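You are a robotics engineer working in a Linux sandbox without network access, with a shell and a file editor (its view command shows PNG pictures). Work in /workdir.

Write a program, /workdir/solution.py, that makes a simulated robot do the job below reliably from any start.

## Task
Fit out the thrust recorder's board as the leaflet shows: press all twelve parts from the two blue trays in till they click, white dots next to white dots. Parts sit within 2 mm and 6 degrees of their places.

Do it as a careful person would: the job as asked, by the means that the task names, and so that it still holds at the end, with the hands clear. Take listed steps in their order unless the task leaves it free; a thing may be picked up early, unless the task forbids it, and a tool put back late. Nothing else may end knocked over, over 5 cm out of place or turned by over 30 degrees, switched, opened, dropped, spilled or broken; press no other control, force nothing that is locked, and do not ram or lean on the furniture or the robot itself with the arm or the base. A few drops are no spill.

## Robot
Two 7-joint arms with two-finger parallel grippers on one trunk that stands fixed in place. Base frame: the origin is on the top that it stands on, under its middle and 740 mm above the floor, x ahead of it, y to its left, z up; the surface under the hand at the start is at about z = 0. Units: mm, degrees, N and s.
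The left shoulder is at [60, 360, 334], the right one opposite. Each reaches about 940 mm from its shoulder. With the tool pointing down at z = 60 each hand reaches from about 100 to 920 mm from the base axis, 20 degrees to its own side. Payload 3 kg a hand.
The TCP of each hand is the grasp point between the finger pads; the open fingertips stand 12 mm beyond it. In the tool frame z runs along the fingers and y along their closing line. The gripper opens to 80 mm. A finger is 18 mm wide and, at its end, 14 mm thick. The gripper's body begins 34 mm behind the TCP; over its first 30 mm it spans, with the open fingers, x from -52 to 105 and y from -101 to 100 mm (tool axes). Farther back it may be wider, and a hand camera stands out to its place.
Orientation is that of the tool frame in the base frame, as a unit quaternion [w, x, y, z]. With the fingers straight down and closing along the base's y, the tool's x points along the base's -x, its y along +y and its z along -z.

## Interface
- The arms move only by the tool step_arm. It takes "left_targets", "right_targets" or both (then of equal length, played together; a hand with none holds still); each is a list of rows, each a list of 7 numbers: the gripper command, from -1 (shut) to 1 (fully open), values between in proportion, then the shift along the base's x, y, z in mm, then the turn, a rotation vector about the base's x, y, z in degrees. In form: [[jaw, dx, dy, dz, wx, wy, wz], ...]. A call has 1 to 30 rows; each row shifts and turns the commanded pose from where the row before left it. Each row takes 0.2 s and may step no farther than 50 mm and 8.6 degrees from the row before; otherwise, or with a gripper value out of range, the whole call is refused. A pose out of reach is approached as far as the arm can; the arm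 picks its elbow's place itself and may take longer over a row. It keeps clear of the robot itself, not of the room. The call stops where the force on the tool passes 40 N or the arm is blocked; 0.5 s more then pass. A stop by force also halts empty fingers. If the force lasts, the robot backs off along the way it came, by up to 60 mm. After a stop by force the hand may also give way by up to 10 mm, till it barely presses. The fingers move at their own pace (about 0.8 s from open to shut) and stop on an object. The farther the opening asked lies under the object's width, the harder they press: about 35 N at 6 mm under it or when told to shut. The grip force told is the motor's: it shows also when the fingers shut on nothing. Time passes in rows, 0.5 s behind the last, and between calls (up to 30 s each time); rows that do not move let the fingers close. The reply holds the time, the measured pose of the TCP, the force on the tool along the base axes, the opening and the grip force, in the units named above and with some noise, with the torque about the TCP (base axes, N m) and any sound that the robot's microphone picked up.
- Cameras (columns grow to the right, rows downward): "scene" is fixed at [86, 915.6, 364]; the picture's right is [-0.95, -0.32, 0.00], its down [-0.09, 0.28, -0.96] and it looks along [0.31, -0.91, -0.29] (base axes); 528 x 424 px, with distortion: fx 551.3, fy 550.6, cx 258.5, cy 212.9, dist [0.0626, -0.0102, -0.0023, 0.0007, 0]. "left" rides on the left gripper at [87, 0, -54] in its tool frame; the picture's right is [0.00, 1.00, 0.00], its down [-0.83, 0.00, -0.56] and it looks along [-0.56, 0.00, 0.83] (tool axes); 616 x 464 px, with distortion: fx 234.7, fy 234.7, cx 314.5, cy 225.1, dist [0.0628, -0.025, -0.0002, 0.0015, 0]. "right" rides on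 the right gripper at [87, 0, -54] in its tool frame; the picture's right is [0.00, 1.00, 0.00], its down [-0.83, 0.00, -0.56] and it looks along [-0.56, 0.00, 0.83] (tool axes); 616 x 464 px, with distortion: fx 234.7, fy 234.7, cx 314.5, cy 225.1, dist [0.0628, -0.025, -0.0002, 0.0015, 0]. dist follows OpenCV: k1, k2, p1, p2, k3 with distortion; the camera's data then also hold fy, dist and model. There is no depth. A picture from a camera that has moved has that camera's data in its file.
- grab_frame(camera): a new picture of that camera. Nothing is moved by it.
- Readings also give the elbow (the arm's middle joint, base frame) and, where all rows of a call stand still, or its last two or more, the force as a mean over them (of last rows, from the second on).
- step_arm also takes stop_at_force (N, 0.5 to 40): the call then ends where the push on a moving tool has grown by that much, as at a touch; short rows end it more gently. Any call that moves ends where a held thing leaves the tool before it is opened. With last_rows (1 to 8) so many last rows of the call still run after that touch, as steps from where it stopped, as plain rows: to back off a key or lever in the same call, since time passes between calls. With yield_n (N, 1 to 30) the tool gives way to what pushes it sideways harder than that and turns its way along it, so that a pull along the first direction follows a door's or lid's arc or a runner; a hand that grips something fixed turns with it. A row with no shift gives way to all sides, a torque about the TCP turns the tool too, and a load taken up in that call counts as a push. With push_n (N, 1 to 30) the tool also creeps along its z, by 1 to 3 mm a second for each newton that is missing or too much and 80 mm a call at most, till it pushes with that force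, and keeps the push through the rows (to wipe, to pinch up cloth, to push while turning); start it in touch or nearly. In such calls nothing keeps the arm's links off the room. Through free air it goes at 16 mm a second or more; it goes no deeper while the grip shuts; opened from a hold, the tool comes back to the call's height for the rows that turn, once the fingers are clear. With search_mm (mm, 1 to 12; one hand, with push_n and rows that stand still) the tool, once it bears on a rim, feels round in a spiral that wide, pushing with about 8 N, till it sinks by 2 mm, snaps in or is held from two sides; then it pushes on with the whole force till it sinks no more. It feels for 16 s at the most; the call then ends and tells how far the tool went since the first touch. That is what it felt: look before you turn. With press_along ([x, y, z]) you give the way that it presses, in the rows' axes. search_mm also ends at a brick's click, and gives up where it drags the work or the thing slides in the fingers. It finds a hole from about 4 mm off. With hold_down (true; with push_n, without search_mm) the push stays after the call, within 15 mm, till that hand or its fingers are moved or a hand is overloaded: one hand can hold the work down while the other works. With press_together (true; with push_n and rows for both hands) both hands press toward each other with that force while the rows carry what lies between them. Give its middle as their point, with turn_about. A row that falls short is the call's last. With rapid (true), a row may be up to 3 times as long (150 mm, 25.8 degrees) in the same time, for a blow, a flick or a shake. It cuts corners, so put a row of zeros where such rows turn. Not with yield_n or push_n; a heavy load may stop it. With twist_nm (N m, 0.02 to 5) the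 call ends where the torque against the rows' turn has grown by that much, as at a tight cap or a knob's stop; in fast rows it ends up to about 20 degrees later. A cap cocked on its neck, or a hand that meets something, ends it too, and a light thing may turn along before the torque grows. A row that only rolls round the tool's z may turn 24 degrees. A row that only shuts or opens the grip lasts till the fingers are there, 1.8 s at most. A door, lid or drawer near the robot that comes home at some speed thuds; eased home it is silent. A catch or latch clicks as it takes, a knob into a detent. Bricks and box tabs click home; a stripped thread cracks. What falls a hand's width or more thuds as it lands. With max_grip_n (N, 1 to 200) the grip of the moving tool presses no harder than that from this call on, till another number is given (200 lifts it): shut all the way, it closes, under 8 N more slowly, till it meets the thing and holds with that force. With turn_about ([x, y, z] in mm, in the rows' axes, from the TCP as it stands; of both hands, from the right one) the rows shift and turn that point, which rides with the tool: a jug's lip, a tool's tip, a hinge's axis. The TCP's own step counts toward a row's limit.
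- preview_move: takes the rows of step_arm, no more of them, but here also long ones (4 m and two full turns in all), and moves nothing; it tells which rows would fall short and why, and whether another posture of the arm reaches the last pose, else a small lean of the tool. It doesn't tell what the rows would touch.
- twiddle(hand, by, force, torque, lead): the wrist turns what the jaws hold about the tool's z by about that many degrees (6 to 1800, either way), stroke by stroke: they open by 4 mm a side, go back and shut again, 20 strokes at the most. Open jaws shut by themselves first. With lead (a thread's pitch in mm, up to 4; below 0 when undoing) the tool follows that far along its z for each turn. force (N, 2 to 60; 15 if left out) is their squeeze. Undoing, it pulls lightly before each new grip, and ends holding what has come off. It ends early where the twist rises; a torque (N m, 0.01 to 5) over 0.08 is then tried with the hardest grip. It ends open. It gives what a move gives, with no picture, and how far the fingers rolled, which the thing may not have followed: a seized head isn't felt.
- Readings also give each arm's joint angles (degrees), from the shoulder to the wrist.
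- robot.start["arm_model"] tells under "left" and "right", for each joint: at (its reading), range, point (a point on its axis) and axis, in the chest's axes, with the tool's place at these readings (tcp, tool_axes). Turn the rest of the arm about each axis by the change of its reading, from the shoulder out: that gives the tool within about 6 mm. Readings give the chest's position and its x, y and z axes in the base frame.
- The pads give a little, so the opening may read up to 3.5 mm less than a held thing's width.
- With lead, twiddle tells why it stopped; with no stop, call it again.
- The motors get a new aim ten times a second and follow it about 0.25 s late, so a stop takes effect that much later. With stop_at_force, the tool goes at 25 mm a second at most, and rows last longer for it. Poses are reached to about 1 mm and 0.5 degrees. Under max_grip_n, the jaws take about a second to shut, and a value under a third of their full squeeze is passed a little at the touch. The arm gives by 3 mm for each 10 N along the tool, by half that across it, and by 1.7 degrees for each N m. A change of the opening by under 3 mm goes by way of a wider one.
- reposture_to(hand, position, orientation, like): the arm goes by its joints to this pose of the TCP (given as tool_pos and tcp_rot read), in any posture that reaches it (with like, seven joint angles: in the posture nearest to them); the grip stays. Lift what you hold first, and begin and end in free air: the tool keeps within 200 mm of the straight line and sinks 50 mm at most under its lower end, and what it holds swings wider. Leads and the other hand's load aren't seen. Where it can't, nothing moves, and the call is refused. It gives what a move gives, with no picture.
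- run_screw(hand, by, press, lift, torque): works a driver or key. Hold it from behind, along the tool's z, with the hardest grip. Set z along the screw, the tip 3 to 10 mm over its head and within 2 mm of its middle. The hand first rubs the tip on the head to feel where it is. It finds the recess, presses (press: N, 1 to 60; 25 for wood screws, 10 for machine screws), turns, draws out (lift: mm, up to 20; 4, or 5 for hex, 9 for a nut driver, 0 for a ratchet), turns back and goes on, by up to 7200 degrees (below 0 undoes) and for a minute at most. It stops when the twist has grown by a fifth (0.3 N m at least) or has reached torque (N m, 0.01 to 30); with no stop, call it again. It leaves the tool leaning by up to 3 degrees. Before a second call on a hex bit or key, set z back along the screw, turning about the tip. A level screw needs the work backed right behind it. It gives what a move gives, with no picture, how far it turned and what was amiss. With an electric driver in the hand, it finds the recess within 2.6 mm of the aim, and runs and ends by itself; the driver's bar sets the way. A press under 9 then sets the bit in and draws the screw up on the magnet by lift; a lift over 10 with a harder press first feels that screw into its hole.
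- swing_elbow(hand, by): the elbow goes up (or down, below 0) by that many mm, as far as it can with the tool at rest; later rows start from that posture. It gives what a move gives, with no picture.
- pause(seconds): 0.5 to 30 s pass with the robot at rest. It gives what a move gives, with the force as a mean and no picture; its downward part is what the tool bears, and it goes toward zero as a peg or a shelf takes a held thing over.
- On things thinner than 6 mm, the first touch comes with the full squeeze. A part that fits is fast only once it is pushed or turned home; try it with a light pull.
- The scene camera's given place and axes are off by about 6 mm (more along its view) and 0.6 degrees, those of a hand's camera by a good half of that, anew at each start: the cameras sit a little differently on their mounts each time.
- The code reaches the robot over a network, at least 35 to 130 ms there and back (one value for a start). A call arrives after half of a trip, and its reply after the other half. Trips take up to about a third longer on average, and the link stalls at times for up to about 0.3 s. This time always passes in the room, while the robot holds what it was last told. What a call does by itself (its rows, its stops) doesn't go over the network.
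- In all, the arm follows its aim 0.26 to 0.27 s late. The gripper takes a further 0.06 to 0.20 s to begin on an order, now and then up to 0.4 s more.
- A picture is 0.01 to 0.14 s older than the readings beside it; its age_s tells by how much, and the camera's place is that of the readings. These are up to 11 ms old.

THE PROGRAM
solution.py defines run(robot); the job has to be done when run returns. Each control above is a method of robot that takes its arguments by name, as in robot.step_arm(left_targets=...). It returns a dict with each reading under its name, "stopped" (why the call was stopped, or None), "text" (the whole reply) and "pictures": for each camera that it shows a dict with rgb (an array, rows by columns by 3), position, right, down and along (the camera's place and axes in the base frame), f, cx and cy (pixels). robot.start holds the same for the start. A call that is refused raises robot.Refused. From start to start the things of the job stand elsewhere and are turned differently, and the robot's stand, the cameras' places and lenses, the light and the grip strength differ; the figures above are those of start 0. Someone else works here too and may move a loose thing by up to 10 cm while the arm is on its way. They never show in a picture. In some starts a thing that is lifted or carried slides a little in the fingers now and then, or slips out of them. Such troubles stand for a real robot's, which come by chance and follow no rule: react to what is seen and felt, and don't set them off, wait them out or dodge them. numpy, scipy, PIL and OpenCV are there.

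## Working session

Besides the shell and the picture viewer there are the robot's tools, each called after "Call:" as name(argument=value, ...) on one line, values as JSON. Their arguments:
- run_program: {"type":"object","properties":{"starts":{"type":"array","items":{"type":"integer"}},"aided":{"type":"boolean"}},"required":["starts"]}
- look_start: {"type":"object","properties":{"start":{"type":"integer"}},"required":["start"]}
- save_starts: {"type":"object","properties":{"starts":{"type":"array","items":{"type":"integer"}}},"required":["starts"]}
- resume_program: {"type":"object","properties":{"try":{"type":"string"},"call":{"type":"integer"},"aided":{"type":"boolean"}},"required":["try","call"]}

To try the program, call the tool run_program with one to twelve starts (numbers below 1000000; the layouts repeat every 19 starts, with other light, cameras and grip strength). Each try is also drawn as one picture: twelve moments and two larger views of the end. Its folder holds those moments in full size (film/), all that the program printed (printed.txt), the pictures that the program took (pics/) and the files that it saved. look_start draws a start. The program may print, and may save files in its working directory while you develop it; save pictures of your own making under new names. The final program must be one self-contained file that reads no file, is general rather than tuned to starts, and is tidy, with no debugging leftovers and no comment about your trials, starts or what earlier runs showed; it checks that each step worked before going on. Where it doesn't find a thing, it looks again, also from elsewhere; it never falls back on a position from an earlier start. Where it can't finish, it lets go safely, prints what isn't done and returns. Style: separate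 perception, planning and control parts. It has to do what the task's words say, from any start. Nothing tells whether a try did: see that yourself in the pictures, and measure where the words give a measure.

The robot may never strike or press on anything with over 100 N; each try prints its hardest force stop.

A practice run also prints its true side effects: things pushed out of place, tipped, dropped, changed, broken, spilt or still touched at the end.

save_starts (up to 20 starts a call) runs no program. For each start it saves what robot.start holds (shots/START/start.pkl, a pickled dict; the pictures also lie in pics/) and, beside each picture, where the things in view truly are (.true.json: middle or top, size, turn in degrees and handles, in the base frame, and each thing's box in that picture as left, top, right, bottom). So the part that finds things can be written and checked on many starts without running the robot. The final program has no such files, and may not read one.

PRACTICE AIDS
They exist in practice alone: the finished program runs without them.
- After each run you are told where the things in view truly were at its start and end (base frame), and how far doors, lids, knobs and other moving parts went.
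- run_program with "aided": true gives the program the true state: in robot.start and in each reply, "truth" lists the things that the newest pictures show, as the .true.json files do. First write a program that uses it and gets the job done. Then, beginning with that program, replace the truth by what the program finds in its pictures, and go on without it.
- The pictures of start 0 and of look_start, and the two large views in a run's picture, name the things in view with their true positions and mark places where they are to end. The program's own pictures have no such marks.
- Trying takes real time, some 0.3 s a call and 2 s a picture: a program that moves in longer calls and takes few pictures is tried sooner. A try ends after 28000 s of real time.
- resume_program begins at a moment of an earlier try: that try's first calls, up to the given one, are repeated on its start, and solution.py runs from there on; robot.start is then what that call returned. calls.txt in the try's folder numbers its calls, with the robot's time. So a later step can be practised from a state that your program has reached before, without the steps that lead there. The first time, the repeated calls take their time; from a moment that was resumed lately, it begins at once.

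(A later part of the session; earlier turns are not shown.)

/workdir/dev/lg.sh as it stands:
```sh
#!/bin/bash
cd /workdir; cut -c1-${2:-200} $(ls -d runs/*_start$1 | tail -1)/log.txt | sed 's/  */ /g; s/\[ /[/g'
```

Call:
run_program(starts=[57,58,59,60,62,64,65,66,68,70,74,75], aided=true)

```text
start 57: the program ran to its end; ended at 1215 s after 877 calls; force stops 0; side effects: none; picture: runs/019_start57/film.png
truly, at the start (base frame, mm): recorder carrier board middle [356.0, 4.0, 18.0], turned -94.0 degrees; blue processor module middle [183.0, 145.0, 6.0], turned 132.0 degrees; green amplifier module middle [452.0, 246.0, 9.0], turned -74.0 degrees; green amplifier module middle [242.0, -242.0, 5.0], turned -92.0 degrees; red current module middle [481.0, -83.0, 6.0], turned 45.0 degrees; purple clock module middle [255.0, 399.0, 6.0], turned 114.0 degrees; teal display module middle [479.0, 103.0, 6.0], turned -38.0 degrees; orange relay middle [471.0, -32.0, 10.0], turned -156.0 degrees; black buzzer middle [492.0, 25.0, 8.0], turned 59.0 degrees; yellow fuse middle [346.0, -340.0, 6.0], turned -39.0 degrees; green terminal plug middle [405.0, -263.0, 10.0], turned -103.0 degrees; green terminal plug middle [382.0, 196.0, 10.0], turned 71.0 degrees; silver menu knob middle [205.0, 29.0, 8.0], turned 47.0 degrees; thrust recorder leaflet middle [615.0, -10.0, 133.0], turned -90.0 degrees; blue parts tray middle [365.0, -265.0, 7.0], turned -90.0 degrees; blue module tray middle [365.0, 245.0, 7.0], turned -90.0 degrees
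truly, at the end (base frame, mm): recorder carrier board middle [356.0, 3.0, 18.0], turned -94.0 degrees; blue processor module middle [360.0, 70.0, 26.0], turned -94.0 degrees; green amplifier module middle [401.0, 22.0, 25.0], turned -94.0 degrees; green amplifier module middle [404.0, 68.0, 25.0], turned -94.0 degrees; red current module middle [398.0, -24.0, 26.0], turned -94.0 degrees; purple clock module middle [357.0, 18.0, 26.0], turned -94.0 degrees; teal display module middle [316.0, 66.0, 25.0], turned -94.0 degrees; orange relay middle [354.0, -27.0, 30.0], turned -94.0 degrees; black buzzer middle [312.0, 13.0, 27.0], turned -96.0 degrees; yellow fuse middle [395.0, -69.0, 28.0], turned 86.0 degrees; green terminal plug middle [351.0, -71.0, 30.0], turned -94.0 degrees; green terminal plug middle [307.0, -67.0, 30.0], turned -94.0 degrees; silver menu knob middle [310.0, -26.0, 32.0], turned 29.0 degrees
all twelve parts are in

start 58: the program ran to its end; ended at 1857 s after 1327 calls; force stops 2, the hardest at 42 N; side effects: none; picture: runs/019_start58/film.png
truly, at the start (base frame, mm): recorder carrier board middle [338.0, -80.0, 18.0], turned -3.0 degrees; blue processor module middle [278.0, 114.0, 10.0], turned -102.0 degrees; green amplifier module middle [323.0, 277.0, 9.0], turned -118.0 degrees; green amplifier module middle [450.0, -302.0, 9.0], turned 127.0 degrees; red current module middle [352.0, -407.0, 10.0], turned 108.0 degrees; purple clock module middle [312.0, 345.0, 6.0], turned -42.0 degrees; teal display module middle [200.0, 267.0, 6.0], turned 146.0 degrees; orange relay middle [238.0, -359.0, 10.0], turned 2.0 degrees; black buzzer middle [462.0, 286.0, 11.0], turned -166.0 degrees; yellow fuse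 middle [478.0, -59.0, 9.0], turned -121.0 degrees; green terminal plug middle [271.0, 45.0, 6.0], turned -155.0 degrees; green terminal plug middle [316.0, 190.0, 10.0], turned 34.0 degrees; silver menu knob middle [275.0, -305.0, 12.0], turned -3.0 degrees; thrust recorder leaflet middle [611.0, -32.0, 133.0], turned -91.0 degrees; blue parts tray middle [365.0, -315.0, 7.0], turned -90.0 degrees; yellow duster middle [341.0, -644.0, 17.0]
truly, at the end (base frame, mm): recorder carrier board middle [338.0, -80.0, 18.0], turned -3.0 degrees; blue processor module middle [272.0, -77.0, 26.0], turned -3.0 degrees; green amplifier module middle [319.0, -35.0, 25.0], turned -3.0 degrees; green amplifier module middle [273.0, -33.0, 25.0], turned -3.0 degrees; red current module middle [365.0, -38.0, 27.0], turned -3.0 degrees; purple clock module middle [324.0, -80.0, 26.0], turned -3.0 degrees; teal display module middle [276.0, -121.0, 25.0], turned -3.0 degrees; orange relay middle [368.0, -82.0, 30.0], turned -3.0 degrees; black buzzer middle [330.0, -124.0, 27.0], turned -7.0 degrees; yellow fuse middle [410.0, -40.0, 28.0], turned -3.0 degrees; green terminal plug middle [410.0, -128.0, 30.0], turned -3.0 degrees; green terminal plug middle [412.0, -84.0, 30.0], turned -3.0 degrees; silver menu knob middle [369.0, -126.0, 32.0], turned 17.0 degrees
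THRUST: the right hand did not get where it was sent (stopped (right hand): the force on the tool passed its limit at 42 N (the readings are from after the stop); the commanded pose is now the measured one)
RELAY: the left hand did not get where it was sent (stopped (left hand): the force on the tool passed its limit at 40 N (the readings are from after the stop); the commanded pose is now the measured one)
all twelve parts are in

start 59: the program ran to its end; ended at 2191 s after 1666 calls; force stops 0; side effects: none; picture: runs/019_start59/film.png
truly, at the start (base frame, mm): recorder carrier board middle [354.0, 6.0, 18.0], turned -91.0 degrees; blue processor module middle [161.0, 285.0, 6.0], turned 35.0 degrees; green amplifier module middle [416.0, 196.0, 9.0], turned 74.0 degrees; green amplifier module middle [308.0, -190.0, 9.0], turned 138.0 degrees; red current module middle [240.0, -232.0, 6.0], turned 94.0 degrees; teal display module middle [527.0, 278.0, 6.0], turned -166.0 degrees; orange relay middle [418.0, -348.0, 14.0], turned -87.0 degrees; black buzzer middle [456.0, 8.0, 8.0], turned -149.0 degrees; green terminal plug middle [219.0, -121.0, 6.0], turned -125.0 degrees; green terminal plug middle [226.0, -54.0, 6.0], turned -45.0 degrees; silver menu knob middle [475.0, -127.0, 8.0], turned -105.0 degrees; thrust recorder leaflet middle [615.0, -10.0, 133.0], turned -90.0 degrees; blue parts tray middle [361.0, -268.0, 7.0], turned -90.0 degrees; blue module tray middle [365.0, 245.0, 7.0], turned -90.0 degrees
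truly, at the end (base frame, mm): recorder carrier board middle [354.0, 6.0, 18.0], turned -90.0 degrees; blue processor module middle [161.0, 285.0, 6.0], turned 35.0 degrees; green amplifier module middle [398.0, 27.0, 25.0], turned -90.0 degrees; green amplifier module middle [398.0, 74.0, 25.0], turned -91.0 degrees; red current module middle [398.0, -19.0, 26.0], turned -90.0 degrees; purple clock module middle [354.0, 20.0, 26.0], turned -90.0 degrees; teal display module middle [310.0, 66.0, 26.0], turned -91.0 degrees; orange relay middle [354.0, -24.0, 30.0], turned -90.0 degrees; black buzzer middle [310.0, 12.0, 27.0], turned -89.0 degrees; yellow fuse middle [397.0, -65.0, 29.0], turned 86.0 degrees; green terminal plug middle [309.0, -68.0, 30.0], turned -90.0 degrees; green terminal plug middle [353.0, -69.0, 30.0], turned -91.0 degrees; silver menu knob middle [310.0, -27.0, 32.0], turned -76.0 degrees
FUSE: the right hand did not get a proper hold of the fuse
FUSE: the fuse has turned in the left hand
FUSE: the fuse slipped out of the left hand
FUSE: there is no way to take the fuse
CPU: the right hand did not get where it was sent (out of reach)
CPU: the right hand did not get where it was sent (out of reach)
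CPU: the right hand did not get where it was sent (out of reach)
CPU: the right hand did not get where it was sent (out of reach)
CPU: the right hand did not get where it was sent (out of reach)
CPU: the right hand did not get where it was sent (out of reach)
CPU: the right hand did not get where it was sent (out of reach)
RELAY: the relay does not go in as it is held
DISPLAY: the display slipped out of the left hand
DISPLAY: there is no way to take the display
MOTOR: the terminal plug does not show its dot to the left hand
not done: CPU

start 60: the program ran to its end; ended at 2239 s after 1683 calls; force stops 5, the hardest at 48 N; side effects: none; picture: runs/019_start60/film.png
truly, at the start (base frame, mm): recorder carrier board middle [338.0, -73.0, 18.0], turned -84.0 degrees; blue processor module middle [395.0, 181.0, 10.0], turned 170.0 degrees; green amplifier module middle [234.0, 228.0, 9.0], turned -22.0 degrees; green amplifier module middle [198.0, -191.0, 5.0], turned 54.0 degrees; red current module middle [265.0, -320.0, 10.0], turned 71.0 degrees; purple clock module middle [177.0, -41.0, 6.0], turned -10.0 degrees; teal display module middle [196.0, 45.0, 6.0], turned -4.0 degrees; orange relay middle [202.0, -82.0, 10.0], turned -176.0 degrees; black buzzer middle [412.0, 235.0, 12.0], turned 136.0 degrees; yellow fuse middle [268.0, -440.0, 9.0], turned -127.0 degrees; green terminal plug middle [171.0, -13.0, 6.0], turned 7.0 degrees; green terminal plug middle [308.0, 211.0, 10.0], turned 18.0 degrees; silver menu knob middle [266.0, -394.0, 12.0], turned -158.0 degrees; thrust recorder leaflet middle [560.0, -59.0, 133.0], turned -89.0 degrees; yellow duster middle [291.0, -644.0, 17.0]; blue parts tray middle [315.0, -315.0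, 7.0], turned -90.0 degrees
truly, at the end (base frame, mm): recorder carrier board middle [338.0, -73.0, 18.0], turned -84.0 degrees; blue processor module middle [331.0, -7.0, 26.0], turned -84.0 degrees; green amplifier module middle [380.0, -45.0, 25.0], turned -84.0 degrees; green amplifier module middle [375.0, 0.0, 25.0], turned -83.0 degrees; red current module middle [385.0, -92.0, 26.0], turned -84.0 degrees; purple clock module middle [337.0, -59.0, 26.0], turned -84.0 degrees; teal display module middle [288.0, -18.0, 25.0], turned -84.0 degrees; orange relay middle [342.0, -103.0, 30.0], turned -84.0 degrees; black buzzer middle [294.0, -72.0, 27.0], turned -101.0 degrees; yellow fuse middle [390.0, -138.0, 28.0], turned -84.0 degrees; green terminal plug middle [347.0, -147.0, 30.0], turned -83.0 degrees; green terminal plug middle [303.0, -151.0, 30.0], turned -84.0 degrees; silver menu knob middle [298.0, -110.0, 32.0], turned -149.0 degrees
FUSE: the right hand did not get where it was sent (stopped (right hand): the force on the tool passed its limit at 40 N (the readings are from after the stop); the commanded pose is now the measured one)
FUSE: the right hand did not get where it was sent (stopped (right hand): the force on the tool passed its limit at 48 N (the readings are from after the stop); the commanded pose is now the measured one)
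FUSE: the right hand did not get where it was sent (stopped (right hand): the force on the tool passed its limit at 40 N (the readings are from after the stop); the commanded pose is now the measured one)
BUZZER: the buzzer does not go in as it is held
BUZZER: the buzzer does not show its dot to the left hand
BUZZER: the right hand did not get where it was sent (out of reach)
BUZZER: the buzzer does not go in as it is held
MENU: the knob is no longer where it was
all twelve parts are in

start 62: the program ran to its end; ended at 1677 s after 1264 calls; force stops 3, the hardest at 44 N; side effects: none; picture: runs/019_start62/film.png
truly, at the start (base frame, mm): recorder carrier board middle [378.0, -159.0, 18.0], turned -69.0 degrees; blue processor module middle [120.0, 144.0, 6.0], turned -59.0 degrees; green amplifier module middle [319.0, 100.0, 9.0], turned -105.0 degrees; green amplifier module middle [175.0, -250.0, 5.0], turned -15.0 degrees; red current module middle [178.0, -341.0, 6.0], turned -148.0 degrees; purple clock module middle [322.0, 5.0, 10.0], turned -124.0 degrees; teal display module middle [161.0, 18.0, 6.0], turned -15.0 degrees; orange relay middle [212.0, -195.0, 10.0], turned 6.0 degrees; black buzzer middle [426.0, 60.0, 12.0], turned -66.0 degrees; yellow fuse middle [397.0, -405.0, 6.0], turned 136.0 degrees; green terminal plug middle [207.0, -82.0, 6.0], turned 66.0 degrees; green terminal plug middle [416.0, 25.0, 10.0], turned -48.0 degrees; silver menu knob middle [418.0, -354.0, 12.0], turned -91.0 degrees; thrust recorder leaflet middle [602.0, -140.0, 133.0], turned -89.0 degrees; blue parts tray middle [360.0, -432.0, 7.0], turned -89.0 degrees; yellow duster middle [341.0, -744.0, 17.0]
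truly, at the end (base frame, mm): recorder carrier board middle [374.0, -159.0, 18.0], turned -72.0 degrees; blue processor module middle [353.0, -97.0, 27.0], turned -72.0 degrees; green amplifier module middle [409.0, -125.0, 25.0], turned -72.0 degrees; green amplifier module middle [395.0, -81.0, 25.0], turned -73.0 degrees; red current module middle [423.0, -168.0, 26.0], turned -72.0 degrees; purple clock module middle [369.0, -146.0, 26.0], turned -72.0 degrees; teal display module middle [313.0, -116.0, 25.0], turned -72.0 degrees; orange relay middle [383.0, -188.0, 30.0], turned -72.0 degrees; black buzzer middle [330.0, -167.0, 27.0], turned -71.0 degrees; yellow fuse middle [437.0, -213.0, 28.0], turned -72.0 degrees; green terminal plug middle [354.0, -244.0, 30.0], turned -73.0 degrees; green terminal plug middle [396.0, -230.0, 30.0], turned -72.0 degrees; silver menu knob middle [342.0, -204.0, 32.0], turned -63.0 degrees
FUSE: the right hand did not get where it was sent (stopped (right hand): the force on the tool passed its limit at 44 N (the readings are from after the stop); the commanded pose is now the measured one)
FUSE: the right hand did not get where it was sent (stopped (right hand): the force on the tool passed its limit at 40 N (the readings are from after the stop); the commanded pose is now the measured one)
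CURRENT: the left hand did not get where it was sent (stopped (left hand): the force on the tool passed its limit at 40 N (the readings are from after the stop); the commanded pose is now the measured one)
CURRENT: the left hand did not get where it was sent (out of reach)
all twelve parts are in

start 64: the program ran to its end; ended at 1469 s after 1060 calls; force stops 0; side effects: none; picture: runs/019_start64/film.png
truly, at the start (base frame, mm): recorder carrier board middle [351.0, -65.0, 18.0], turned -86.0 degrees; blue processor module middle [472.0, -73.0, 6.0], turned 96.0 degrees; green amplifier module middle [206.0, -31.0, 5.0], turned -90.0 degrees; green amplifier module middle [463.0, 32.0, 5.0], turned -104.0 degrees; red current module middle [320.0, -225.0, 10.0], turned 60.0 degrees; purple clock module middle [278.0, 279.0, 10.0], turned 71.0 degrees; teal display module middle [170.0, 195.0, 6.0], turned 59.0 degrees; orange relay middle [220.0, -456.0, 10.0], turned 21.0 degrees; black buzzer middle [246.0, 82.0, 8.0], turned -143.0 degrees; yellow fuse middle [502.0, -363.0, 9.0], turned -56.0 degrees; green terminal plug middle [235.0, -285.0, 6.0], turned 110.0 degrees; green terminal plug middle [497.0, 227.0, 6.0], turned -166.0 degrees; silver menu knob middle [241.0, -390.0, 8.0], turned 132.0 degrees; thrust recorder leaflet middle [611.0, -67.0, 133.0], turned -91.0 degrees; blue parts tray middle [365.0, -315.0, 7.0], turned -90.0 degrees; blue module tray middle [365.0, 195.0, 7.0], turned -90.0 degrees
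truly, at the end (base frame, mm): recorder carrier board middle [349.0, -55.0, 18.0], turned -80.0 degrees; blue processor module middle [338.0, 11.0, 26.0], turned -80.0 degrees; green amplifier module middle [389.0, -26.0, 25.0], turned -80.0 degrees; green amplifier module middle [381.0, 20.0, 25.0], turned -80.0 degrees; red current module middle [396.0, -71.0, 26.0], turned -80.0 degrees; purple clock module middle [347.0, -41.0, 26.0], turned -80.0 degrees; teal display module middle [295.0, -3.0, 25.0], turned -80.0 degrees; orange relay middle [354.0, -84.0, 30.0], turned -80.0 degrees; black buzzer middle [305.0, -57.0, 27.0], turned -80.0 degrees; yellow fuse middle [404.0, -117.0, 28.0], turned -81.0 degrees; green terminal plug middle [318.0, -136.0, 30.0], turned -80.0 degrees; green terminal plug middle [362.0, -127.0, 30.0], turned -80.0 degrees; silver menu knob middle [311.0, -95.0, 32.0], turned 179.0 degrees
CURRENT: the right hand did not get where it was sent (out of reach)
MENU: the left hand did not get where it was sent (out of reach)
all twelve parts are in

start 65: the program ran to its end; ended at 1515 s after 1100 calls; force stops 1, the hardest at 40 N; side effects: none; picture: runs/019_start65/film.png
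truly, at the start (base frame, mm): recorder carrier board middle [362.0, -73.0, 18.0], turned -94.0 degrees; blue processor module middle [186.0, 6.0, 6.0], turned -170.0 degrees; green amplifier module middle [380.0, 281.0, 9.0], turned -108.0 degrees; green amplifier module middle [280.0, -238.0, 9.0], turned -177.0 degrees; red current module middle [452.0, -415.0, 6.0], turned 56.0 degrees; purple clock module middle [199.0, -143.0, 6.0], turned -53.0 degrees; teal display module middle [107.0, 161.0, 6.0], turned -23.0 degrees; orange relay middle [398.0, -274.0, 14.0], turned 116.0 degrees; black buzzer middle [245.0, 112.0, 12.0], turned 43.0 degrees; yellow fuse middle [220.0, -227.0, 6.0], turned -80.0 degrees; green terminal plug middle [180.0, -241.0, 6.0], turned 67.0 degrees; green terminal plug middle [176.0, -58.0, 6.0], turned -143.0 degrees; silver menu knob middle [488.0, -365.0, 8.0], turned 175.0 degrees; thrust recorder leaflet middle [563.0, -96.0, 133.0], turned -92.0 degrees; blue parts tray middle [315.0, -315.0, 7.0], turned -90.0 degrees; yellow duster middle [291.0, -644.0, 17.0]
truly, at the end (base frame, mm): recorder carrier board middle [361.0, -74.0, 18.0], turned -94.0 degrees; blue processor module middle [366.0, -8.0, 26.0], turned -94.0 degrees; green amplifier module middle [407.0, -55.0, 25.0], turned -94.0 degrees; green amplifier module middle [410.0, -9.0, 25.0], turned -94.0 degrees; red current module middle [403.0, -100.0, 26.0], turned -93.0 degrees; purple clock module middle [362.0, -60.0, 26.0], turned -94.0 degrees; teal display module middle [321.0, -11.0, 26.0], turned -94.0 degrees; orange relay middle [359.0, -104.0, 30.0], turned -94.0 degrees; black buzzer middle [318.0, -65.0, 27.0], turned -92.0 degrees; yellow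 fuse middle [400.0, -146.0, 28.0], turned -94.0 degrees; green terminal plug middle [312.0, -145.0, 30.0], turned -95.0 degrees; green terminal plug middle [356.0, -147.0, 30.0], turned -95.0 degrees; silver menu knob middle [315.0, -104.0, 33.0], turned -145.0 degrees
all twelve parts are in

start 66: the program ran to its end; ended at 1445 s after 1033 calls; force stops 3, the hardest at 46 N; side effects: none; picture: runs/019_start66/film.png
truly, at the start (base frame, mm): recorder carrier board middle [324.0, 48.0, 18.0], turned -93.0 degrees; blue processor module middle [389.0, 264.0, 10.0], turned 24.0 degrees; green amplifier module middle [210.0, 145.0, 5.0], turned 47.0 degrees; green amplifier module middle [238.0, -195.0, 9.0], turned -129.0 degrees; red current module middle [167.0, -28.0, 6.0], turned 2.0 degrees; purple clock module middle [156.0, 301.0, 6.0], turned 87.0 degrees; teal display module middle [140.0, 188.0, 6.0], turned 164.0 degrees; orange relay middle [455.0, -254.0, 10.0], turned 107.0 degrees; black buzzer middle [253.0, 336.0, 12.0], turned -71.0 degrees; yellow fuse middle [195.0, -255.0, 9.0], turned -14.0 degrees; green terminal plug middle [337.0, -345.0, 6.0], turned 88.0 degrees; green terminal plug middle [313.0, 351.0, 10.0], turned 139.0 degrees; silver menu knob middle [312.0, -172.0, 12.0], turned -167.0 degrees; thrust recorder leaflet middle [558.0, 70.0, 133.0], turned -92.0 degrees; blue parts tray middle [315.0, -215.0, 7.0], turned -90.0 degrees; yellow duster middle [291.0, -544.0, 17.0]
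truly, at the end (base frame, mm): recorder carrier board middle [324.0, 48.0, 18.0], turned -93.0 degrees; blue processor module middle [327.0, 114.0, 26.0], turned -92.0 degrees; green amplifier module middle [369.0, 68.0, 25.0], turned -93.0 degrees; green amplifier module middle [371.0, 114.0, 25.0], turned -92.0 degrees; red current module middle [367.0, 22.0, 26.0], turned -93.0 degrees; purple clock module middle [133.0, 273.0, 6.0], turned 120.0 degrees; teal display module middle [140.0, 188.0, 6.0], turned 164.0 degrees; orange relay middle [322.0, 18.0, 30.0], turned -92.0 degrees; black buzzer middle [193.0, 316.0, 11.0], turned -64.0 degrees; yellow fuse middle [364.0, -24.0, 28.0], turned 87.0 degrees; green terminal plug middle [337.0, -345.0, 6.0], turned 88.0 degrees; green terminal plug middle [235.0, 339.0, 10.0], turned 169.0 degrees; silver menu knob middle [312.0, -172.0, 12.0], turned -168.0 degrees
to its socket as it is held
BUZZER: the right hand finds no way aside
BUZZER: the right hand finds no way aside
BUZZER: the right hand finds no way aside
BUZZER: the right hand finds no way aside
BUZZER: the right hand finds no way aside
BUZZER: the right hand finds no way aside
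BUZZER: the right hand finds no way aside
while letting go: the right hand finds no way aside
while letting go: the right hand finds no way aside
while letting go: the right hand finds no way aside
DISPLAY: the right hand finds no way aside
DISPLAY: the right hand finds no way aside
DISPLAY: the right hand finds no way aside
DISPLAY: the right hand finds no way aside
DISPLAY: the right hand finds no way aside
DISPLAY: the right hand finds no way aside
DISPLAY: the right hand finds no way aside
while letting go: the right hand finds no way aside
while letting go: the right hand finds no way aside
while letting go: the right hand finds no way aside
MOTOR: the right hand finds no way aside
MOTOR: the right hand finds no way aside
MOTOR: the right hand finds no way aside
MOTOR: the right hand finds no way aside
MOTOR: the right hand finds no way aside
MOTOR: the right hand finds no way aside
MOTOR: the right hand finds no way aside
while letting go: the right hand finds no way aside
while letting go: the right hand finds no way aside
while letting go: the right hand finds no way aside
POWER: the right hand finds no way aside
POWER: the right hand finds no way aside
POWER: the right hand finds no way aside
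POWER: the right hand finds no way aside
POWER: the right hand finds no way aside
POWER: the right hand finds no way aside
POWER: the right hand finds no way aside
while letting go: the right hand finds no way aside
while letting go: the right hand finds no way aside
while letting go: the right hand finds no way aside
MENU: the right hand finds no way aside
MENU: the right hand finds no way aside
MENU: the right hand finds no way aside
MENU: the right hand finds no way aside
MENU: the right hand finds no way aside
MENU: the right hand finds no way aside
MENU: the right hand finds no way aside
while letting go: the right hand finds no way aside
while letting go: the right hand finds no way aside
while letting go: the right hand finds no way aside
the right hand finds no way aside
while letting go: the right hand finds no way aside
while letting go: the right hand finds no way aside
while letting go: the right hand finds no way aside
not done: CLOCK, BUZZER, DISPLAY, MOTOR, POWER, MENU

start 68: the program ran to its end; ended at 2335 s after 1638 calls; force stops 7, the hardest at 43 N; side effects: none; picture: runs/019_start68/film.png
truly, at the start (base frame, mm): recorder carrier board middle [313.0, 88.0, 18.0], turned -92.0 degrees; blue processor module middle [325.0, 411.0, 10.0], turned -158.0 degrees; green amplifier module middle [243.0, 422.0, 9.0], turned 65.0 degrees; green amplifier module middle [60.0, -192.0, 5.0], turned 71.0 degrees; red current module middle [387.0, -150.0, 10.0], turned 100.0 degrees; purple clock module middle [424.0, 28.0, 6.0], turned 169.0 degrees; teal display module middle [158.0, 220.0, 6.0], turned 66.0 degrees; orange relay middle [161.0, -2.0, 10.0], turned -154.0 degrees; black buzzer middle [331.0, 512.0, 8.0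], turned 154.0 degrees; yellow fuse middle [309.0, -83.0, 6.0], turned 160.0 degrees; green terminal plug middle [462.0, -171.0, 6.0], turned -114.0 degrees; green terminal plug middle [286.0, 350.0, 10.0], turned -63.0 degrees; silver menu knob middle [368.0, -108.0, 12.0], turned 82.0 degrees; thrust recorder leaflet middle [562.0, 87.0, 133.0], turned -89.0 degrees; blue module tray middle [315.0, 345.0, 7.0], turned -90.0 degrees; blue parts tray middle [315.0, -165.0, 7.0], turned -90.0 degrees
truly, at the end (base frame, mm): recorder carrier board middle [262.0, 112.0, 18.0], turned -93.0 degrees; blue processor module middle [266.0, 178.0, 27.0], turned -94.0 degrees; green amplifier module middle [307.0, 132.0, 25.0], turned -93.0 degrees; green amplifier module middle [310.0, 177.0, 26.0], turned -93.0 degrees; red current module middle [305.0, 86.0, 26.0], turned -93.0 degrees; purple clock module middle [263.0, 125.0, 26.0], turned -93.0 degrees; teal display module middle [222.0, 174.0, 25.0], turned -93.0 degrees; orange relay middle [261.0, 82.0, 30.0], turned -93.0 degrees; black buzzer middle [219.0, 120.0, 27.0], turned -86.0 degrees; yellow fuse middle [302.0, 39.0, 28.0], turned 87.0 degrees; green terminal plug middle [258.0, 38.0, 30.0], turned -93.0 degrees; green terminal plug middle [214.0, 40.0, 30.0], turned -94.0 degrees; silver menu knob middle [217.0, 81.0, 32.0], turned 107.0 degrees
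BUZZER: the left hand did not get where it was sent (stopped (left hand): the force on the tool passed its limit at 43 N (the readings are from after the stop); the commanded pose is now the measured one)
BUZZER: the left hand did not get where it was sent (stopped (left hand): the force on the tool passed its limit at 40 N (the readings are from after the stop); the commanded pose is now the measured one)
BUZZER: the left hand did not get where it was sent (stopped (left hand): the force on the tool passed its limit at 40 N (the readings are from after the stop); the commanded pose is now the measured one)
BUZZER: the left hand did not get where it was sent (stopped (left hand): the force on the tool passed its limit at 40 N (the readings are from after the stop); the commanded pose is now the measured one)
BUZZER: the buzzer does not go in as it is held
MOTOR: the right hand did not get where it was sent (stopped (right hand): the force on the tool passed its limit at 40 N (the readings are from after the stop); the commanded pose is now the measured one)
MENU: the left hand did not get where it was sent (stopped (left hand): the force on the tool passed its limit at 40 N (the readings are from after the stop); the commanded pose is now the measured one)
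MENU: there is no way to take the knob
MENU: the knob is no longer where it was
MENU: the knob is no longer where it was
all twelve parts are in

start 70: the program ran to its end; ended at 1527 s after 1127 calls; force stops 0; side effects: none; picture: runs/019_start70/film.png
truly, at the start (base frame, mm): recorder carrier board middle [326.0, -45.0, 18.0], turned -89.0 degrees; blue processor module middle [338.0, 108.0, 10.0], turned -147.0 degrees; green amplifier module middle [189.0, -50.0, 5.0], turned -96.0 degrees; green amplifier module middle [328.0, -192.0, 5.0], turned 1.0 degrees; red current module middle [387.0, -283.0, 10.0], turned 39.0 degrees; purple clock module middle [237.0, 351.0, 6.0], turned -58.0 degrees; teal display module middle [279.0, 112.0, 10.0], turned 90.0 degrees; orange relay middle [297.0, -324.0, 14.0], turned 8.0 degrees; black buzzer middle [236.0, 112.0, 12.0], turned 99.0 degrees; yellow fuse middle [447.0, -176.0, 9.0], turned 0.0 degrees; green terminal plug middle [207.0, -374.0, 6.0], turned -178.0 degrees; green terminal plug middle [263.0, 220.0, 10.0], turned 67.0 degrees; silver menu knob middle [392.0, -399.0, 12.0], turned 103.0 degrees; thrust recorder leaflet middle [565.0, -60.0, 133.0], turned -90.0 degrees; blue parts tray middle [326.0, -319.0, 7.0], turned -88.0 degrees; yellow duster middle [291.0, -644.0, 17.0]
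truly, at the end (base frame, mm): recorder carrier board middle [325.0, -45.0, 18.0], turned -88.0 degrees; blue processor module middle [323.0, 21.0, 26.0], turned -88.0 degrees; green amplifier module middle [368.0, -22.0, 25.0], turned -89.0 degrees; green amplifier module middle [367.0, 24.0, 25.0], turned -89.0 degrees; red current module middle [370.0, -68.0, 26.0], turned -88.0 degrees; purple clock module middle [325.0, -31.0, 26.0], turned -88.0 degrees; teal display module middle [279.0, 13.0, 26.0], turned -88.0 degrees; orange relay middle [326.0, -73.0, 32.0], turned -91.0 degrees; black buzzer middle [281.0, -40.0, 27.0], turned -87.0 degrees; yellow fuse middle [343.0, -51.0, 20.0], turned 115.0 degrees; green terminal plug middle [327.0, -120.0, 30.0], turned -89.0 degrees; green terminal plug middle [283.0, -121.0, 30.0], turned -88.0 degrees; silver menu knob middle [282.0, -79.0, 32.0], turned 160.0 degrees
MOTOR: the terminal plug does not go in as it is held
MOTOR: the left hand did not get where it was sent (out of reach)
all twelve parts are in

start 74: the program ran to its end; ended at 2644 s after 1931 calls; force stops 3, the hardest at 45 N; side effects: log plug is still touched; picture: runs/019_start74/film.png
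truly, at the start (base frame, mm): recorder carrier board middle [292.0, -79.0, 18.0], turned -159.0 degrees; blue processor module middle [305.0, 287.0, 10.0], turned -21.0 degrees; green amplifier module middle [378.0, 119.0, 9.0], turned 142.0 degrees; green amplifier module middle [287.0, -230.0, 9.0], turned 167.0 degrees; red current module middle [225.0, -392.0, 10.0], turned -142.0 degrees; purple clock module middle [306.0, 246.0, 10.0], turned -176.0 degrees; teal display module middle [184.0, 85.0, 6.0], turned 66.0 degrees; orange relay middle [404.0, -459.0, 10.0], turned -151.0 degrees; black buzzer middle [263.0, 181.0, 12.0], turned 11.0 degrees; yellow fuse middle [442.0, -211.0, 9.0], turned -24.0 degrees; green terminal plug middle [324.0, -441.0, 6.0], turned 94.0 degrees; green terminal plug middle [426.0, 72.0, 6.0], turned 28.0 degrees; silver menu knob middle [237.0, -223.0, 12.0], turned -92.0 degrees; thrust recorder leaflet middle [565.0, -60.0, 133.0], turned -90.0 degrees; blue parts tray middle [315.0, -315.0, 7.0], turned -90.0 degrees; yellow duster middle [291.0, -644.0, 17.0]
truly, at the end (base frame, mm): recorder carrier board middle [288.0, -70.0, 18.0], turned -164.0 degrees; blue processor module middle [352.0, -52.0, 26.0], turned -164.0 degrees; green amplifier module middle [366.0, -94.0, 25.0], turned -164.0 degrees; green amplifier module middle [322.0, -106.0, 25.0], turned -165.0 degrees; red current module middle [277.0, -119.0, 26.0], turned -164.0 degrees; purple clock module middle [302.0, -66.0, 26.0], turned -164.0 degrees; teal display module middle [335.0, -11.0, 25.0], turned -165.0 degrees; orange relay middle [259.0, -78.0, 30.0], turned -164.0 degrees; black buzzer middle [282.0, -26.0, 27.0], turned -163.0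 degrees; yellow fuse middle [233.0, -131.0, 28.0], turned -164.0 degrees; green terminal plug middle [355.0, -357.0, 654.0], turned 0.0 degrees; green terminal plug middle [217.0, -90.0, 30.0], turned -164.0 degrees; silver menu knob middle [245.0, -36.0, 32.0], turned -66.0 degrees
CLOCK: the clock module cannot be brought to its socket as it is held
CLOCK: the left hand did not get where it was sent (stopped (left hand): the force on the tool passed its limit at 40 N (the readings are from after the stop); the commanded pose is now the measured one)
POWER: the right hand did not get where it was sent (stopped (right hand): the force on the tool passed its limit at 45 N (the readings are from after the stop); the commanded pose is now the measured one)
POWER: no terminal plug is to be seen
POWER: no terminal plug is to be seen
POWER: no terminal plug is to be seen
POWER: no terminal plug is to be seen
POWER: no terminal plug is to be seen
POWER: no terminal plug is to be seen
not done: POWER

start 75: the program ran to its end; ended at 1976 s after 1472 calls; force stops 3, the hardest at 40 N; side effects: none; picture: runs/019_start75/film.png
truly, at the start (base frame, mm): recorder carrier board middle [394.0, 240.0, 18.0], turned -106.0 degrees; blue processor module middle [500.0, 499.0, 6.0], turned 90.0 degrees; green amplifier module middle [522.0, 566.0, 5.0], turned 100.0 degrees; green amplifier module middle [152.0, -28.0, 5.0], turned -30.0 degrees; red current module middle [330.0, -29.0, 10.0], turned 46.0 degrees; purple clock module middle [353.0, 562.0, 10.0], turned -158.0 degrees; teal display module middle [373.0, 485.0, 10.0], turned 26.0 degrees; orange relay middle [379.0, -12.0, 14.0], turned 93.0 degrees; black buzzer middle [126.0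, 506.0, 8.0], turned 106.0 degrees; yellow fuse middle [267.0, 233.0, 9.0], turned 120.0 degrees; green terminal plug middle [315.0, -114.0, 10.0], turned 100.0 degrees; green terminal plug middle [244.0, 493.0, 10.0], turned -68.0 degrees; silver menu knob middle [235.0, 273.0, 8.0], turned 73.0 degrees; blue module tray middle [365.0, 495.0, 7.0], turned -90.0 degrees; thrust recorder leaflet middle [615.0, 240.0, 133.0], turned -90.0 degrees; blue parts tray middle [353.0, -23.0, 7.0], turned -93.0 degrees
truly, at the end (base frame, mm): recorder carrier board middle [364.0, 233.0, 18.0], turned -106.0 degrees; blue processor module middle [382.0, 296.0, 26.0], turned -107.0 degrees; green amplifier module middle [412.0, 242.0, 25.0], turned -106.0 degrees; green amplifier module middle [425.0, 287.0, 25.0], turned -106.0 degrees; red current module middle [399.0, 198.0, 26.0], turned -106.0 degrees; purple clock module middle [368.0, 247.0, 26.0], turned -106.0 degrees; teal display module middle [338.0, 303.0, 25.0], turned -106.0 degrees; orange relay middle [355.0, 204.0, 30.0], turned -106.0 degrees; black buzzer middle [323.0, 251.0, 27.0], turned -108.0 degrees; yellow fuse middle [387.0, 154.0, 28.0], turned 73.0 degrees; green terminal plug middle [344.0, 162.0, 30.0], turned -106.0 degrees; green terminal plug middle [301.0, 174.0, 30.0], turned -107.0 degrees; silver menu knob middle [312.0, 213.0, 32.0], turned 64.0 degrees
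THRUST: the left hand did not get where it was sent (stopped (left hand): the force on the tool passed its limit at 40 N (the readings are from after the stop); the commanded pose is now the measured one)
FUSE: the fuse slipped out of the right hand
FUSE: the right hand did not get where it was sent (stopped in row 2 (right hand): the held thing left the tool; the commanded pose is now the measured one)
DISPLAY: the left hand did not get where it was sent (stopped (left hand): the force on the tool passed its limit at 40 N (the readings are from after the stop); the commanded pose is now the measured one)
DISPLAY: the display cannot be brought to its socket as it is held
DISPLAY: the display cannot be brought to its socket as it is held
MOTOR: the left hand did not get where it was sent (stopped (left hand): the force on the tool passed its limit at 40 N (the readings are from after the stop); the commanded pose is now the measured one)
POWER: the left hand did not get where it was sent (out of reach)
all twelve parts are in
```

```bash
cd /workdir; for s in 58 60 62 65 66 68 74 75; do echo "== $s"; dev/lg.sh $s 150 | grep -B3 -A1 "passed its limit" | grep -v "^--" | grep -v "SETBACK" | cut -c1-150; done | head -150
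```

```text
== 58
 132 note_all leaflet [516. -29. 0.] trays [[364.0, -315.0], [365.0, 194.0]]
 rela[235, -359] ampl[324, 277] ampl[451, -302] knob[272, -307] curr[352, -409] ampl[314, 191] proc[277, 109] knob[466, 289] ampl[271, 47] fuse[4
 132 ===== THRUST t=186 cpu=61
 133 stop ght hand): the force on the tool passed its limit at 42 N (the readings are from after the stop)
 136 make_safe done 
 651 refit 3v [0.2 -0.1 -0.2 0.1] s4.8 TRUE d[0. -0. 0.5] dyaw 0 tilt 0 
 657 ease_in short -0.2 off [-0.4 -0.8 0.2] F [0. -0.1 0.3] 
 659 grip w 15.0/15.5 F [0.5 0.1 0.9] 
 663 stop ft hand): the force on the tool passed its limit at 40 N (the readings are from after the stop)
 670 fit_grip [-0.6 -0. 0. -0. 0.2 0.1] marks [109, -227] TRUE d[-0.2 -0.1 -0.4] dyaw -0 tilt 1 
== 60
 242 recognise 2v None fuse [268. -439. 10.] 
 245 REFUSED reposture_to it found no way there; nothing moved
 249 recognise 2v None fuse [268. -439. 10.] 
 253 stop ght hand): the force on the tool passed its limit at 40 N (the readings are from after the stop)
 260 make_safe done 
 371 recognise 2v knob [262.8 -420.9 11.4] y10 up[-0. 0. 1.] low4.1 s1.4 m0.63 TRUE d[-0.2 0.1 -0.6] dyaw 168 tilt 0 (4s)
 377 pv right 1: the arm would meet the robot's body; short by 34.0 mm and 0.0 degrees; another posture of the arm)
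 377 try_travel NO right [284.6 -481.2 55.3] y-46 t0 
 378 stop ght hand): the force on the tool passed its limit at 48 N (the readings are from after the stop)
 385 make_safe done 
 438 pv right 1: the arm would meet the robot's body; short by 47.0 mm and 0.0 degrees; another posture of the arm)
 438 try_travel NO right [282.5 -479.3 55.4] y-46 t0 
 439 REFUSED reposture_to it found no way there; nothing moved
 440 stop ght hand): the force on the tool passed its limit at 40 N (the readings are from after the stop)
 447 make_safe done 
1156 is_held_down False [-0.8 -0.1 3.2] 
1160 fit_grip [0. -0.2 -0. 0.1 -0.1 -0.5] marks [-255, -252] TRUE d[9.7 -0.5 -0.3] dyaw 8 tilt 4 
1160 follow_board True 0.59 [0.1 -0.3 -0.1 0. ] 
1181 stop row 3 (left hand): the force on the tool passed its limit at 40 N (the readings are from after the stop)
1182 press False h-3.9 [285.8 -72.8 41.5] y-175 t1 6.8/-1 5.6/-1 4.3/0 2.6/-0 1.2/-0 0.3/-0 -0.3/1 -0.8/4 -0.9/7 -1.0/10 -1.7/13 -2.2/14 -2.7/16 -3.0
1249 pick left [201.9 -94.5 17.4] y-157 t22 in part [0. 0. 18.5] open 22 cost 0.0
1250 refit 1v [0.2 -0.1 -0. 1.6] s3.6 TRUE d[-0.1 0.3 1.1] dyaw 12 tilt 37 
1256 ease_in short -0.5 off [-0.9 -0.6 0.2] F [0. 0.2 0.1] 
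1257 stop row 1 (left hand): the force on the tool passed its limit at 40 N (the readings are from after the stop)
1258 grip w 12.5/14.0 F [-0.6 0.2 5.5] 
== 62
 271 recognise 1v fuse [397.1 -404.8 5.7] y136 up[-0. 1. 0.] low3.2 s4.1 m0.20 TRUE d[0.1 0.2 -0.3] dyaw 0 tilt 87 
 278 recognise 2v fuse [396.9 -404.7 7.2] y136 up[-0. 1. 0.] low4.7 s3.6 m0.18 TRUE d[-0.1 0.3 1.2] dyaw 0 tilt 87 
 278 recognise 2v knob [417.8 -354.3 11.8] y22 up[-0. 0. 1.] low4.5 s1.4 m0.31 TRUE d[-0.2 -0.3 -0.2] dyaw 113 tilt 0 (5s)
 282 stop ght hand): the force on the tool passed its limit at 44 N (the readings are from after the stop)
 289 make_safe done 
 330 recognise 1v fuse [391.2 -393.4 5.8] y143 up[-0. 1. 0.] low3.3 s4.2 m0.25 TRUE d[0.2 -0.4 -0.2] dyaw -0 tilt 87 
 337 recognise 2v fuse [391.2 -393.4 6.6] y143 up[-0. 1. 0.] low4.1 s3.5 m0.21 TRUE d[0.2 -0.4 0.6] dyaw -0 tilt 87 
 337 recognise 2v knob [410.6 -344.2 11.3] y19 up[-0. 0. 1.] low4.0 s1.5 m0.25 TRUE d[0.6 -0.2 -0.7] dyaw 107 tilt 0 (5s)
 340 stop ght hand): the force on the tool passed its limit at 40 N (the readings are from after the stop)
 347 make_safe done 
 503 follow_board True 0.27 [-0. 0.3 0. 0.2] 
 503 refit 1v [-1. 0.9 -0. 2.3] s2.2 TRUE d[-1.3 1.8 0.6] dyaw 2 tilt 0 
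 503 ===== CURRENT t=692 cpu=179
 506 stop ft hand): the force on the tool passed its limit at 40 N (the readings are from after the stop)
 513 make_safe done 
== 65
 737 fit_grip [-0.2 0. -0. 0. -0. -0.1] marks [180, 58] TRUE d[-0.3 0.2 -0.4] dyaw -0 tilt 1 
 737 follow_board True 0.54 [-0.6 -0.6 0.3 0.1] 
 750 heard: snap
 751 stop row 3 (right hand): the force on the tool passed its limit at 40 N (the readings are from after the stop)
 752 press True h0.5 [321.7 -11.4 38.1] y86 t12 7.0/-0 6.4/1 5.5/2 4.6/4 4.1/6 3.2/7 2.8/7 1.0/7 0.5/-0 0.5/-5 side [-0.2 -0.4] F [-1. 1.] 
== 66
 349 press True h0.1 [365.5 -23.1 43.5] y-183 t0 6.2/-0 5.7/1 4.5/2 4.0/4 3.3/6 3.3/6 2.4/8 2.1/10 0.2/7 0.1/8 0.1/4 side [0.9 0.6] F [-1. -1.] 
 352 refit 1v [0.2 -0.7 -0. 1.6] s2.7 TRUE d[0.8 0.2 0.4] dyaw 2 tilt 1 
 352 ===== CURRENT t=486 cpu=101
 355 stop ft hand): the force on the tool passed its limit at 41 N (the readings are from after the stop)
 361 make_safe done 
 rela[456, -255] ampl[322, 339] ampl[338, -344] proc[404, 255] knob[312, -173] cloc[162, 291] knob[260, 319] knob[10, -54]? disp[142, 187] knob[1
 532 ===== CLOCK t=701 cpu=149
 540 recognise 1v clock module [159.4 293.3 8.7] y87 up[0. 0. 1.] low2.4 s5.5 m0.20 TRUE d[0.4 0.3 2.7] dyaw -0 tilt 0 
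 543 stop ght hand): the force on the tool passed its limit at 40 N (the readings are from after the stop)
 550 make_safe done 
 rela[456, -256] ampl[320, 337] ampl[340, -344] cloc[162, 292] proc[404, 253] knob[312, -173] knob[274, 323] disp[142, 187] knob[10, -53]? knob[1
 588 ===== CLOCK t=777 cpu=165
 597 recognise 1v clock module [159.5 293.3 9.3] y87 up[0. 0. 1.] low3.1 s5.4 m0.19 TRUE d[0.5 0.3 3.3] dyaw -0 tilt 0 
 600 stop ght hand): the force on the tool passed its limit at 46 N (the readings are from after the stop)
 607 make_safe done 
== 68
 89 stop row 8 (right hand): TOUCH
 91 feel_table_height 0.40 
 91 calibrate 6 views [90.24 -1.5 -53.18] [-26.78 -26.71 87.32] board [262.53 113.54 0.17] -93.3 misfit 1.32 (13s)
 131 stop row 7 (left hand): the force on the tool passed its limit at 40 N (the readings are from after the stop)
 133 feel_table_height 0.60 
 671 refit 3v [-0. -0.1 0. 0.6] s5.3 TRUE d[0.3 -0.4 -0.1] dyaw 2 tilt 0 
 676 ease_in short -0.8 off [0.3 1.1 0.8] F [-0.3 0. -0.5] 
 678 grip w 13.0/14.0 F [-0.1 0.6 0.3] 
 682 stop ft hand): the force on the tool passed its limit at 43 N (the readings are from after the stop)
 686 stop ft hand): the force on the tool passed its limit at 40 N (the readings are from after the stop)
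 690 stop ft hand): the force on the tool passed its limit at 40 N (the readings are from after the stop)
 694 stop ft hand): the force on the tool passed its limit at 40 N (the readings are from after the stop)
 701 fit_grip [-7.9 -0.1 -0. 0.1 -0.2 -0.3] marks [101, -92] TRUE d[-7.1 -0.1 4.6] dyaw 1 tilt 12 
1022 press True h0.0 [222.9 174.2 37.9] y-3 t0 5.9/1 5.4/1 5.0/2 4.5/4 3.7/6 2.3/6 2.1/8 0.5/7 0.0/8 0.0/5 side [-0. 0.1] F [2. -0.] 
1025 refit 1v [-0.2 0.5 -0. -0.4] s2.6 TRUE d[-0.3 0.8 0.9] dyaw -1 tilt 0 
1025 ===== MOTOR t=1472 cpu=291
1028 stop ght hand): the force on the tool passed its limit at 40 N (the readings are from after the stop)
1031 make_safe done 
1283 recognise 2v None knob [368. -108. 11.] 
1289 recognise 2v None knob [368. -108. 11.] 
1296 recognise 2v None knob [368. -108. 11.] 
1299 stop ft hand): the force on the tool passed its limit at 40 N (the readings are from after the stop)
1305 make_safe done 
== 74
 463 fit_grip [-0.1 0.1 0. 0. 0. -0.1] marks [511, -188] TRUE d[-0.3 -0.1 -0.9] dyaw -0 tilt 0 
 465 stop row 8 (left hand): TOUCH
 467 put_down [331. 151. 11.] 
 468 stop ft hand): the force on the tool passed its limit at 40 N (the readings are from after the stop)
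 472 make_safe done 
 912 refit 3v [-0.1 0.1 0.2 0.3] s3.0 TRUE d[0.4 0.1 0.4] dyaw -0 tilt 90 
 919 ease_in short -0.8 off [1.7 -0.1 0.8] F [0. 1.2 -0.9] 
 921 grip w 14.6/19.8 F [-0.1 0.4 0.3] 
 925 stop ght hand): the force on the tool passed its limit at 45 N (the readings are from after the stop)
 933 fit_grip [-1.1 -2.3 -0. -0. 0.2 -0.7] marks [1691, 0] TRUE d[-0.9 0.2 0. ] dyaw 0 tilt 91 
 935 stop row 8 (right hand): the force on the tool passed its limit at 40 N (the readings are from after the stop)
 937 put_down [251. 34. 6.] 
== 75
 176 note_all leaflet [519. 237. 0.] trays [[365.0, 494.0], [353.0, -24.0]]
 cloc[354, 561] ampl[152, -30] ampl[523, 566] knob[235, 273] ampl[313, -117] knob[127, 506] curr[330, -31] proc[500, 500] rela[379, -13] ampl[246
 176 ===== THRUST t=239 cpu=93
 177 stop ft hand): the force on the tool passed its limit at 40 N (the readings are from after the stop)
 183 make_safe done 
 754 press True h0.4 [322.9 250.7 37.6] y-152 t0 6.1/-1 4.3/0 2.5/-0 1.5/2 0.4/-0 0.4/5 0.5/4 side [-0.2 0.1] F [4. -1.] 
 757 refit 1v [-0.5 0.1 0. 1. ] s1.5 TRUE d[-0.3 -0. 0.3] dyaw 3 tilt 0 
 757 ===== DISPLAY t=1046 cpu=255
 760 stop ft hand): the force on the tool passed its limit at 40 N (the readings are from after the stop)
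 767 make_safe done 
1036 recognise 1v terminal plug [228.6 486.2 8.8] y-68 up[0.2 1. -0.1] low0.8 s4.8 m0.06 TRUE d[0.6 -0.8 2.8] dyaw 2 tilt 90 
1039 swing [-0. 10. -50. 151. -161. -24. 113.] off [10. 2. -13. 1. 8. -1. -10.] 
1042 recognise 2v terminal plug [228.2 486.6 6.4] y-70 up[-0. 1. -0.] low0.5 s4.7 m0.06 TRUE d[0.2 -0.4 0.4] dyaw -0 tilt 90 (4s)
1046 stop ft hand): the force on the tool passed its limit at 40 N (the readings are from after the stop)
1053 make_safe done 
```

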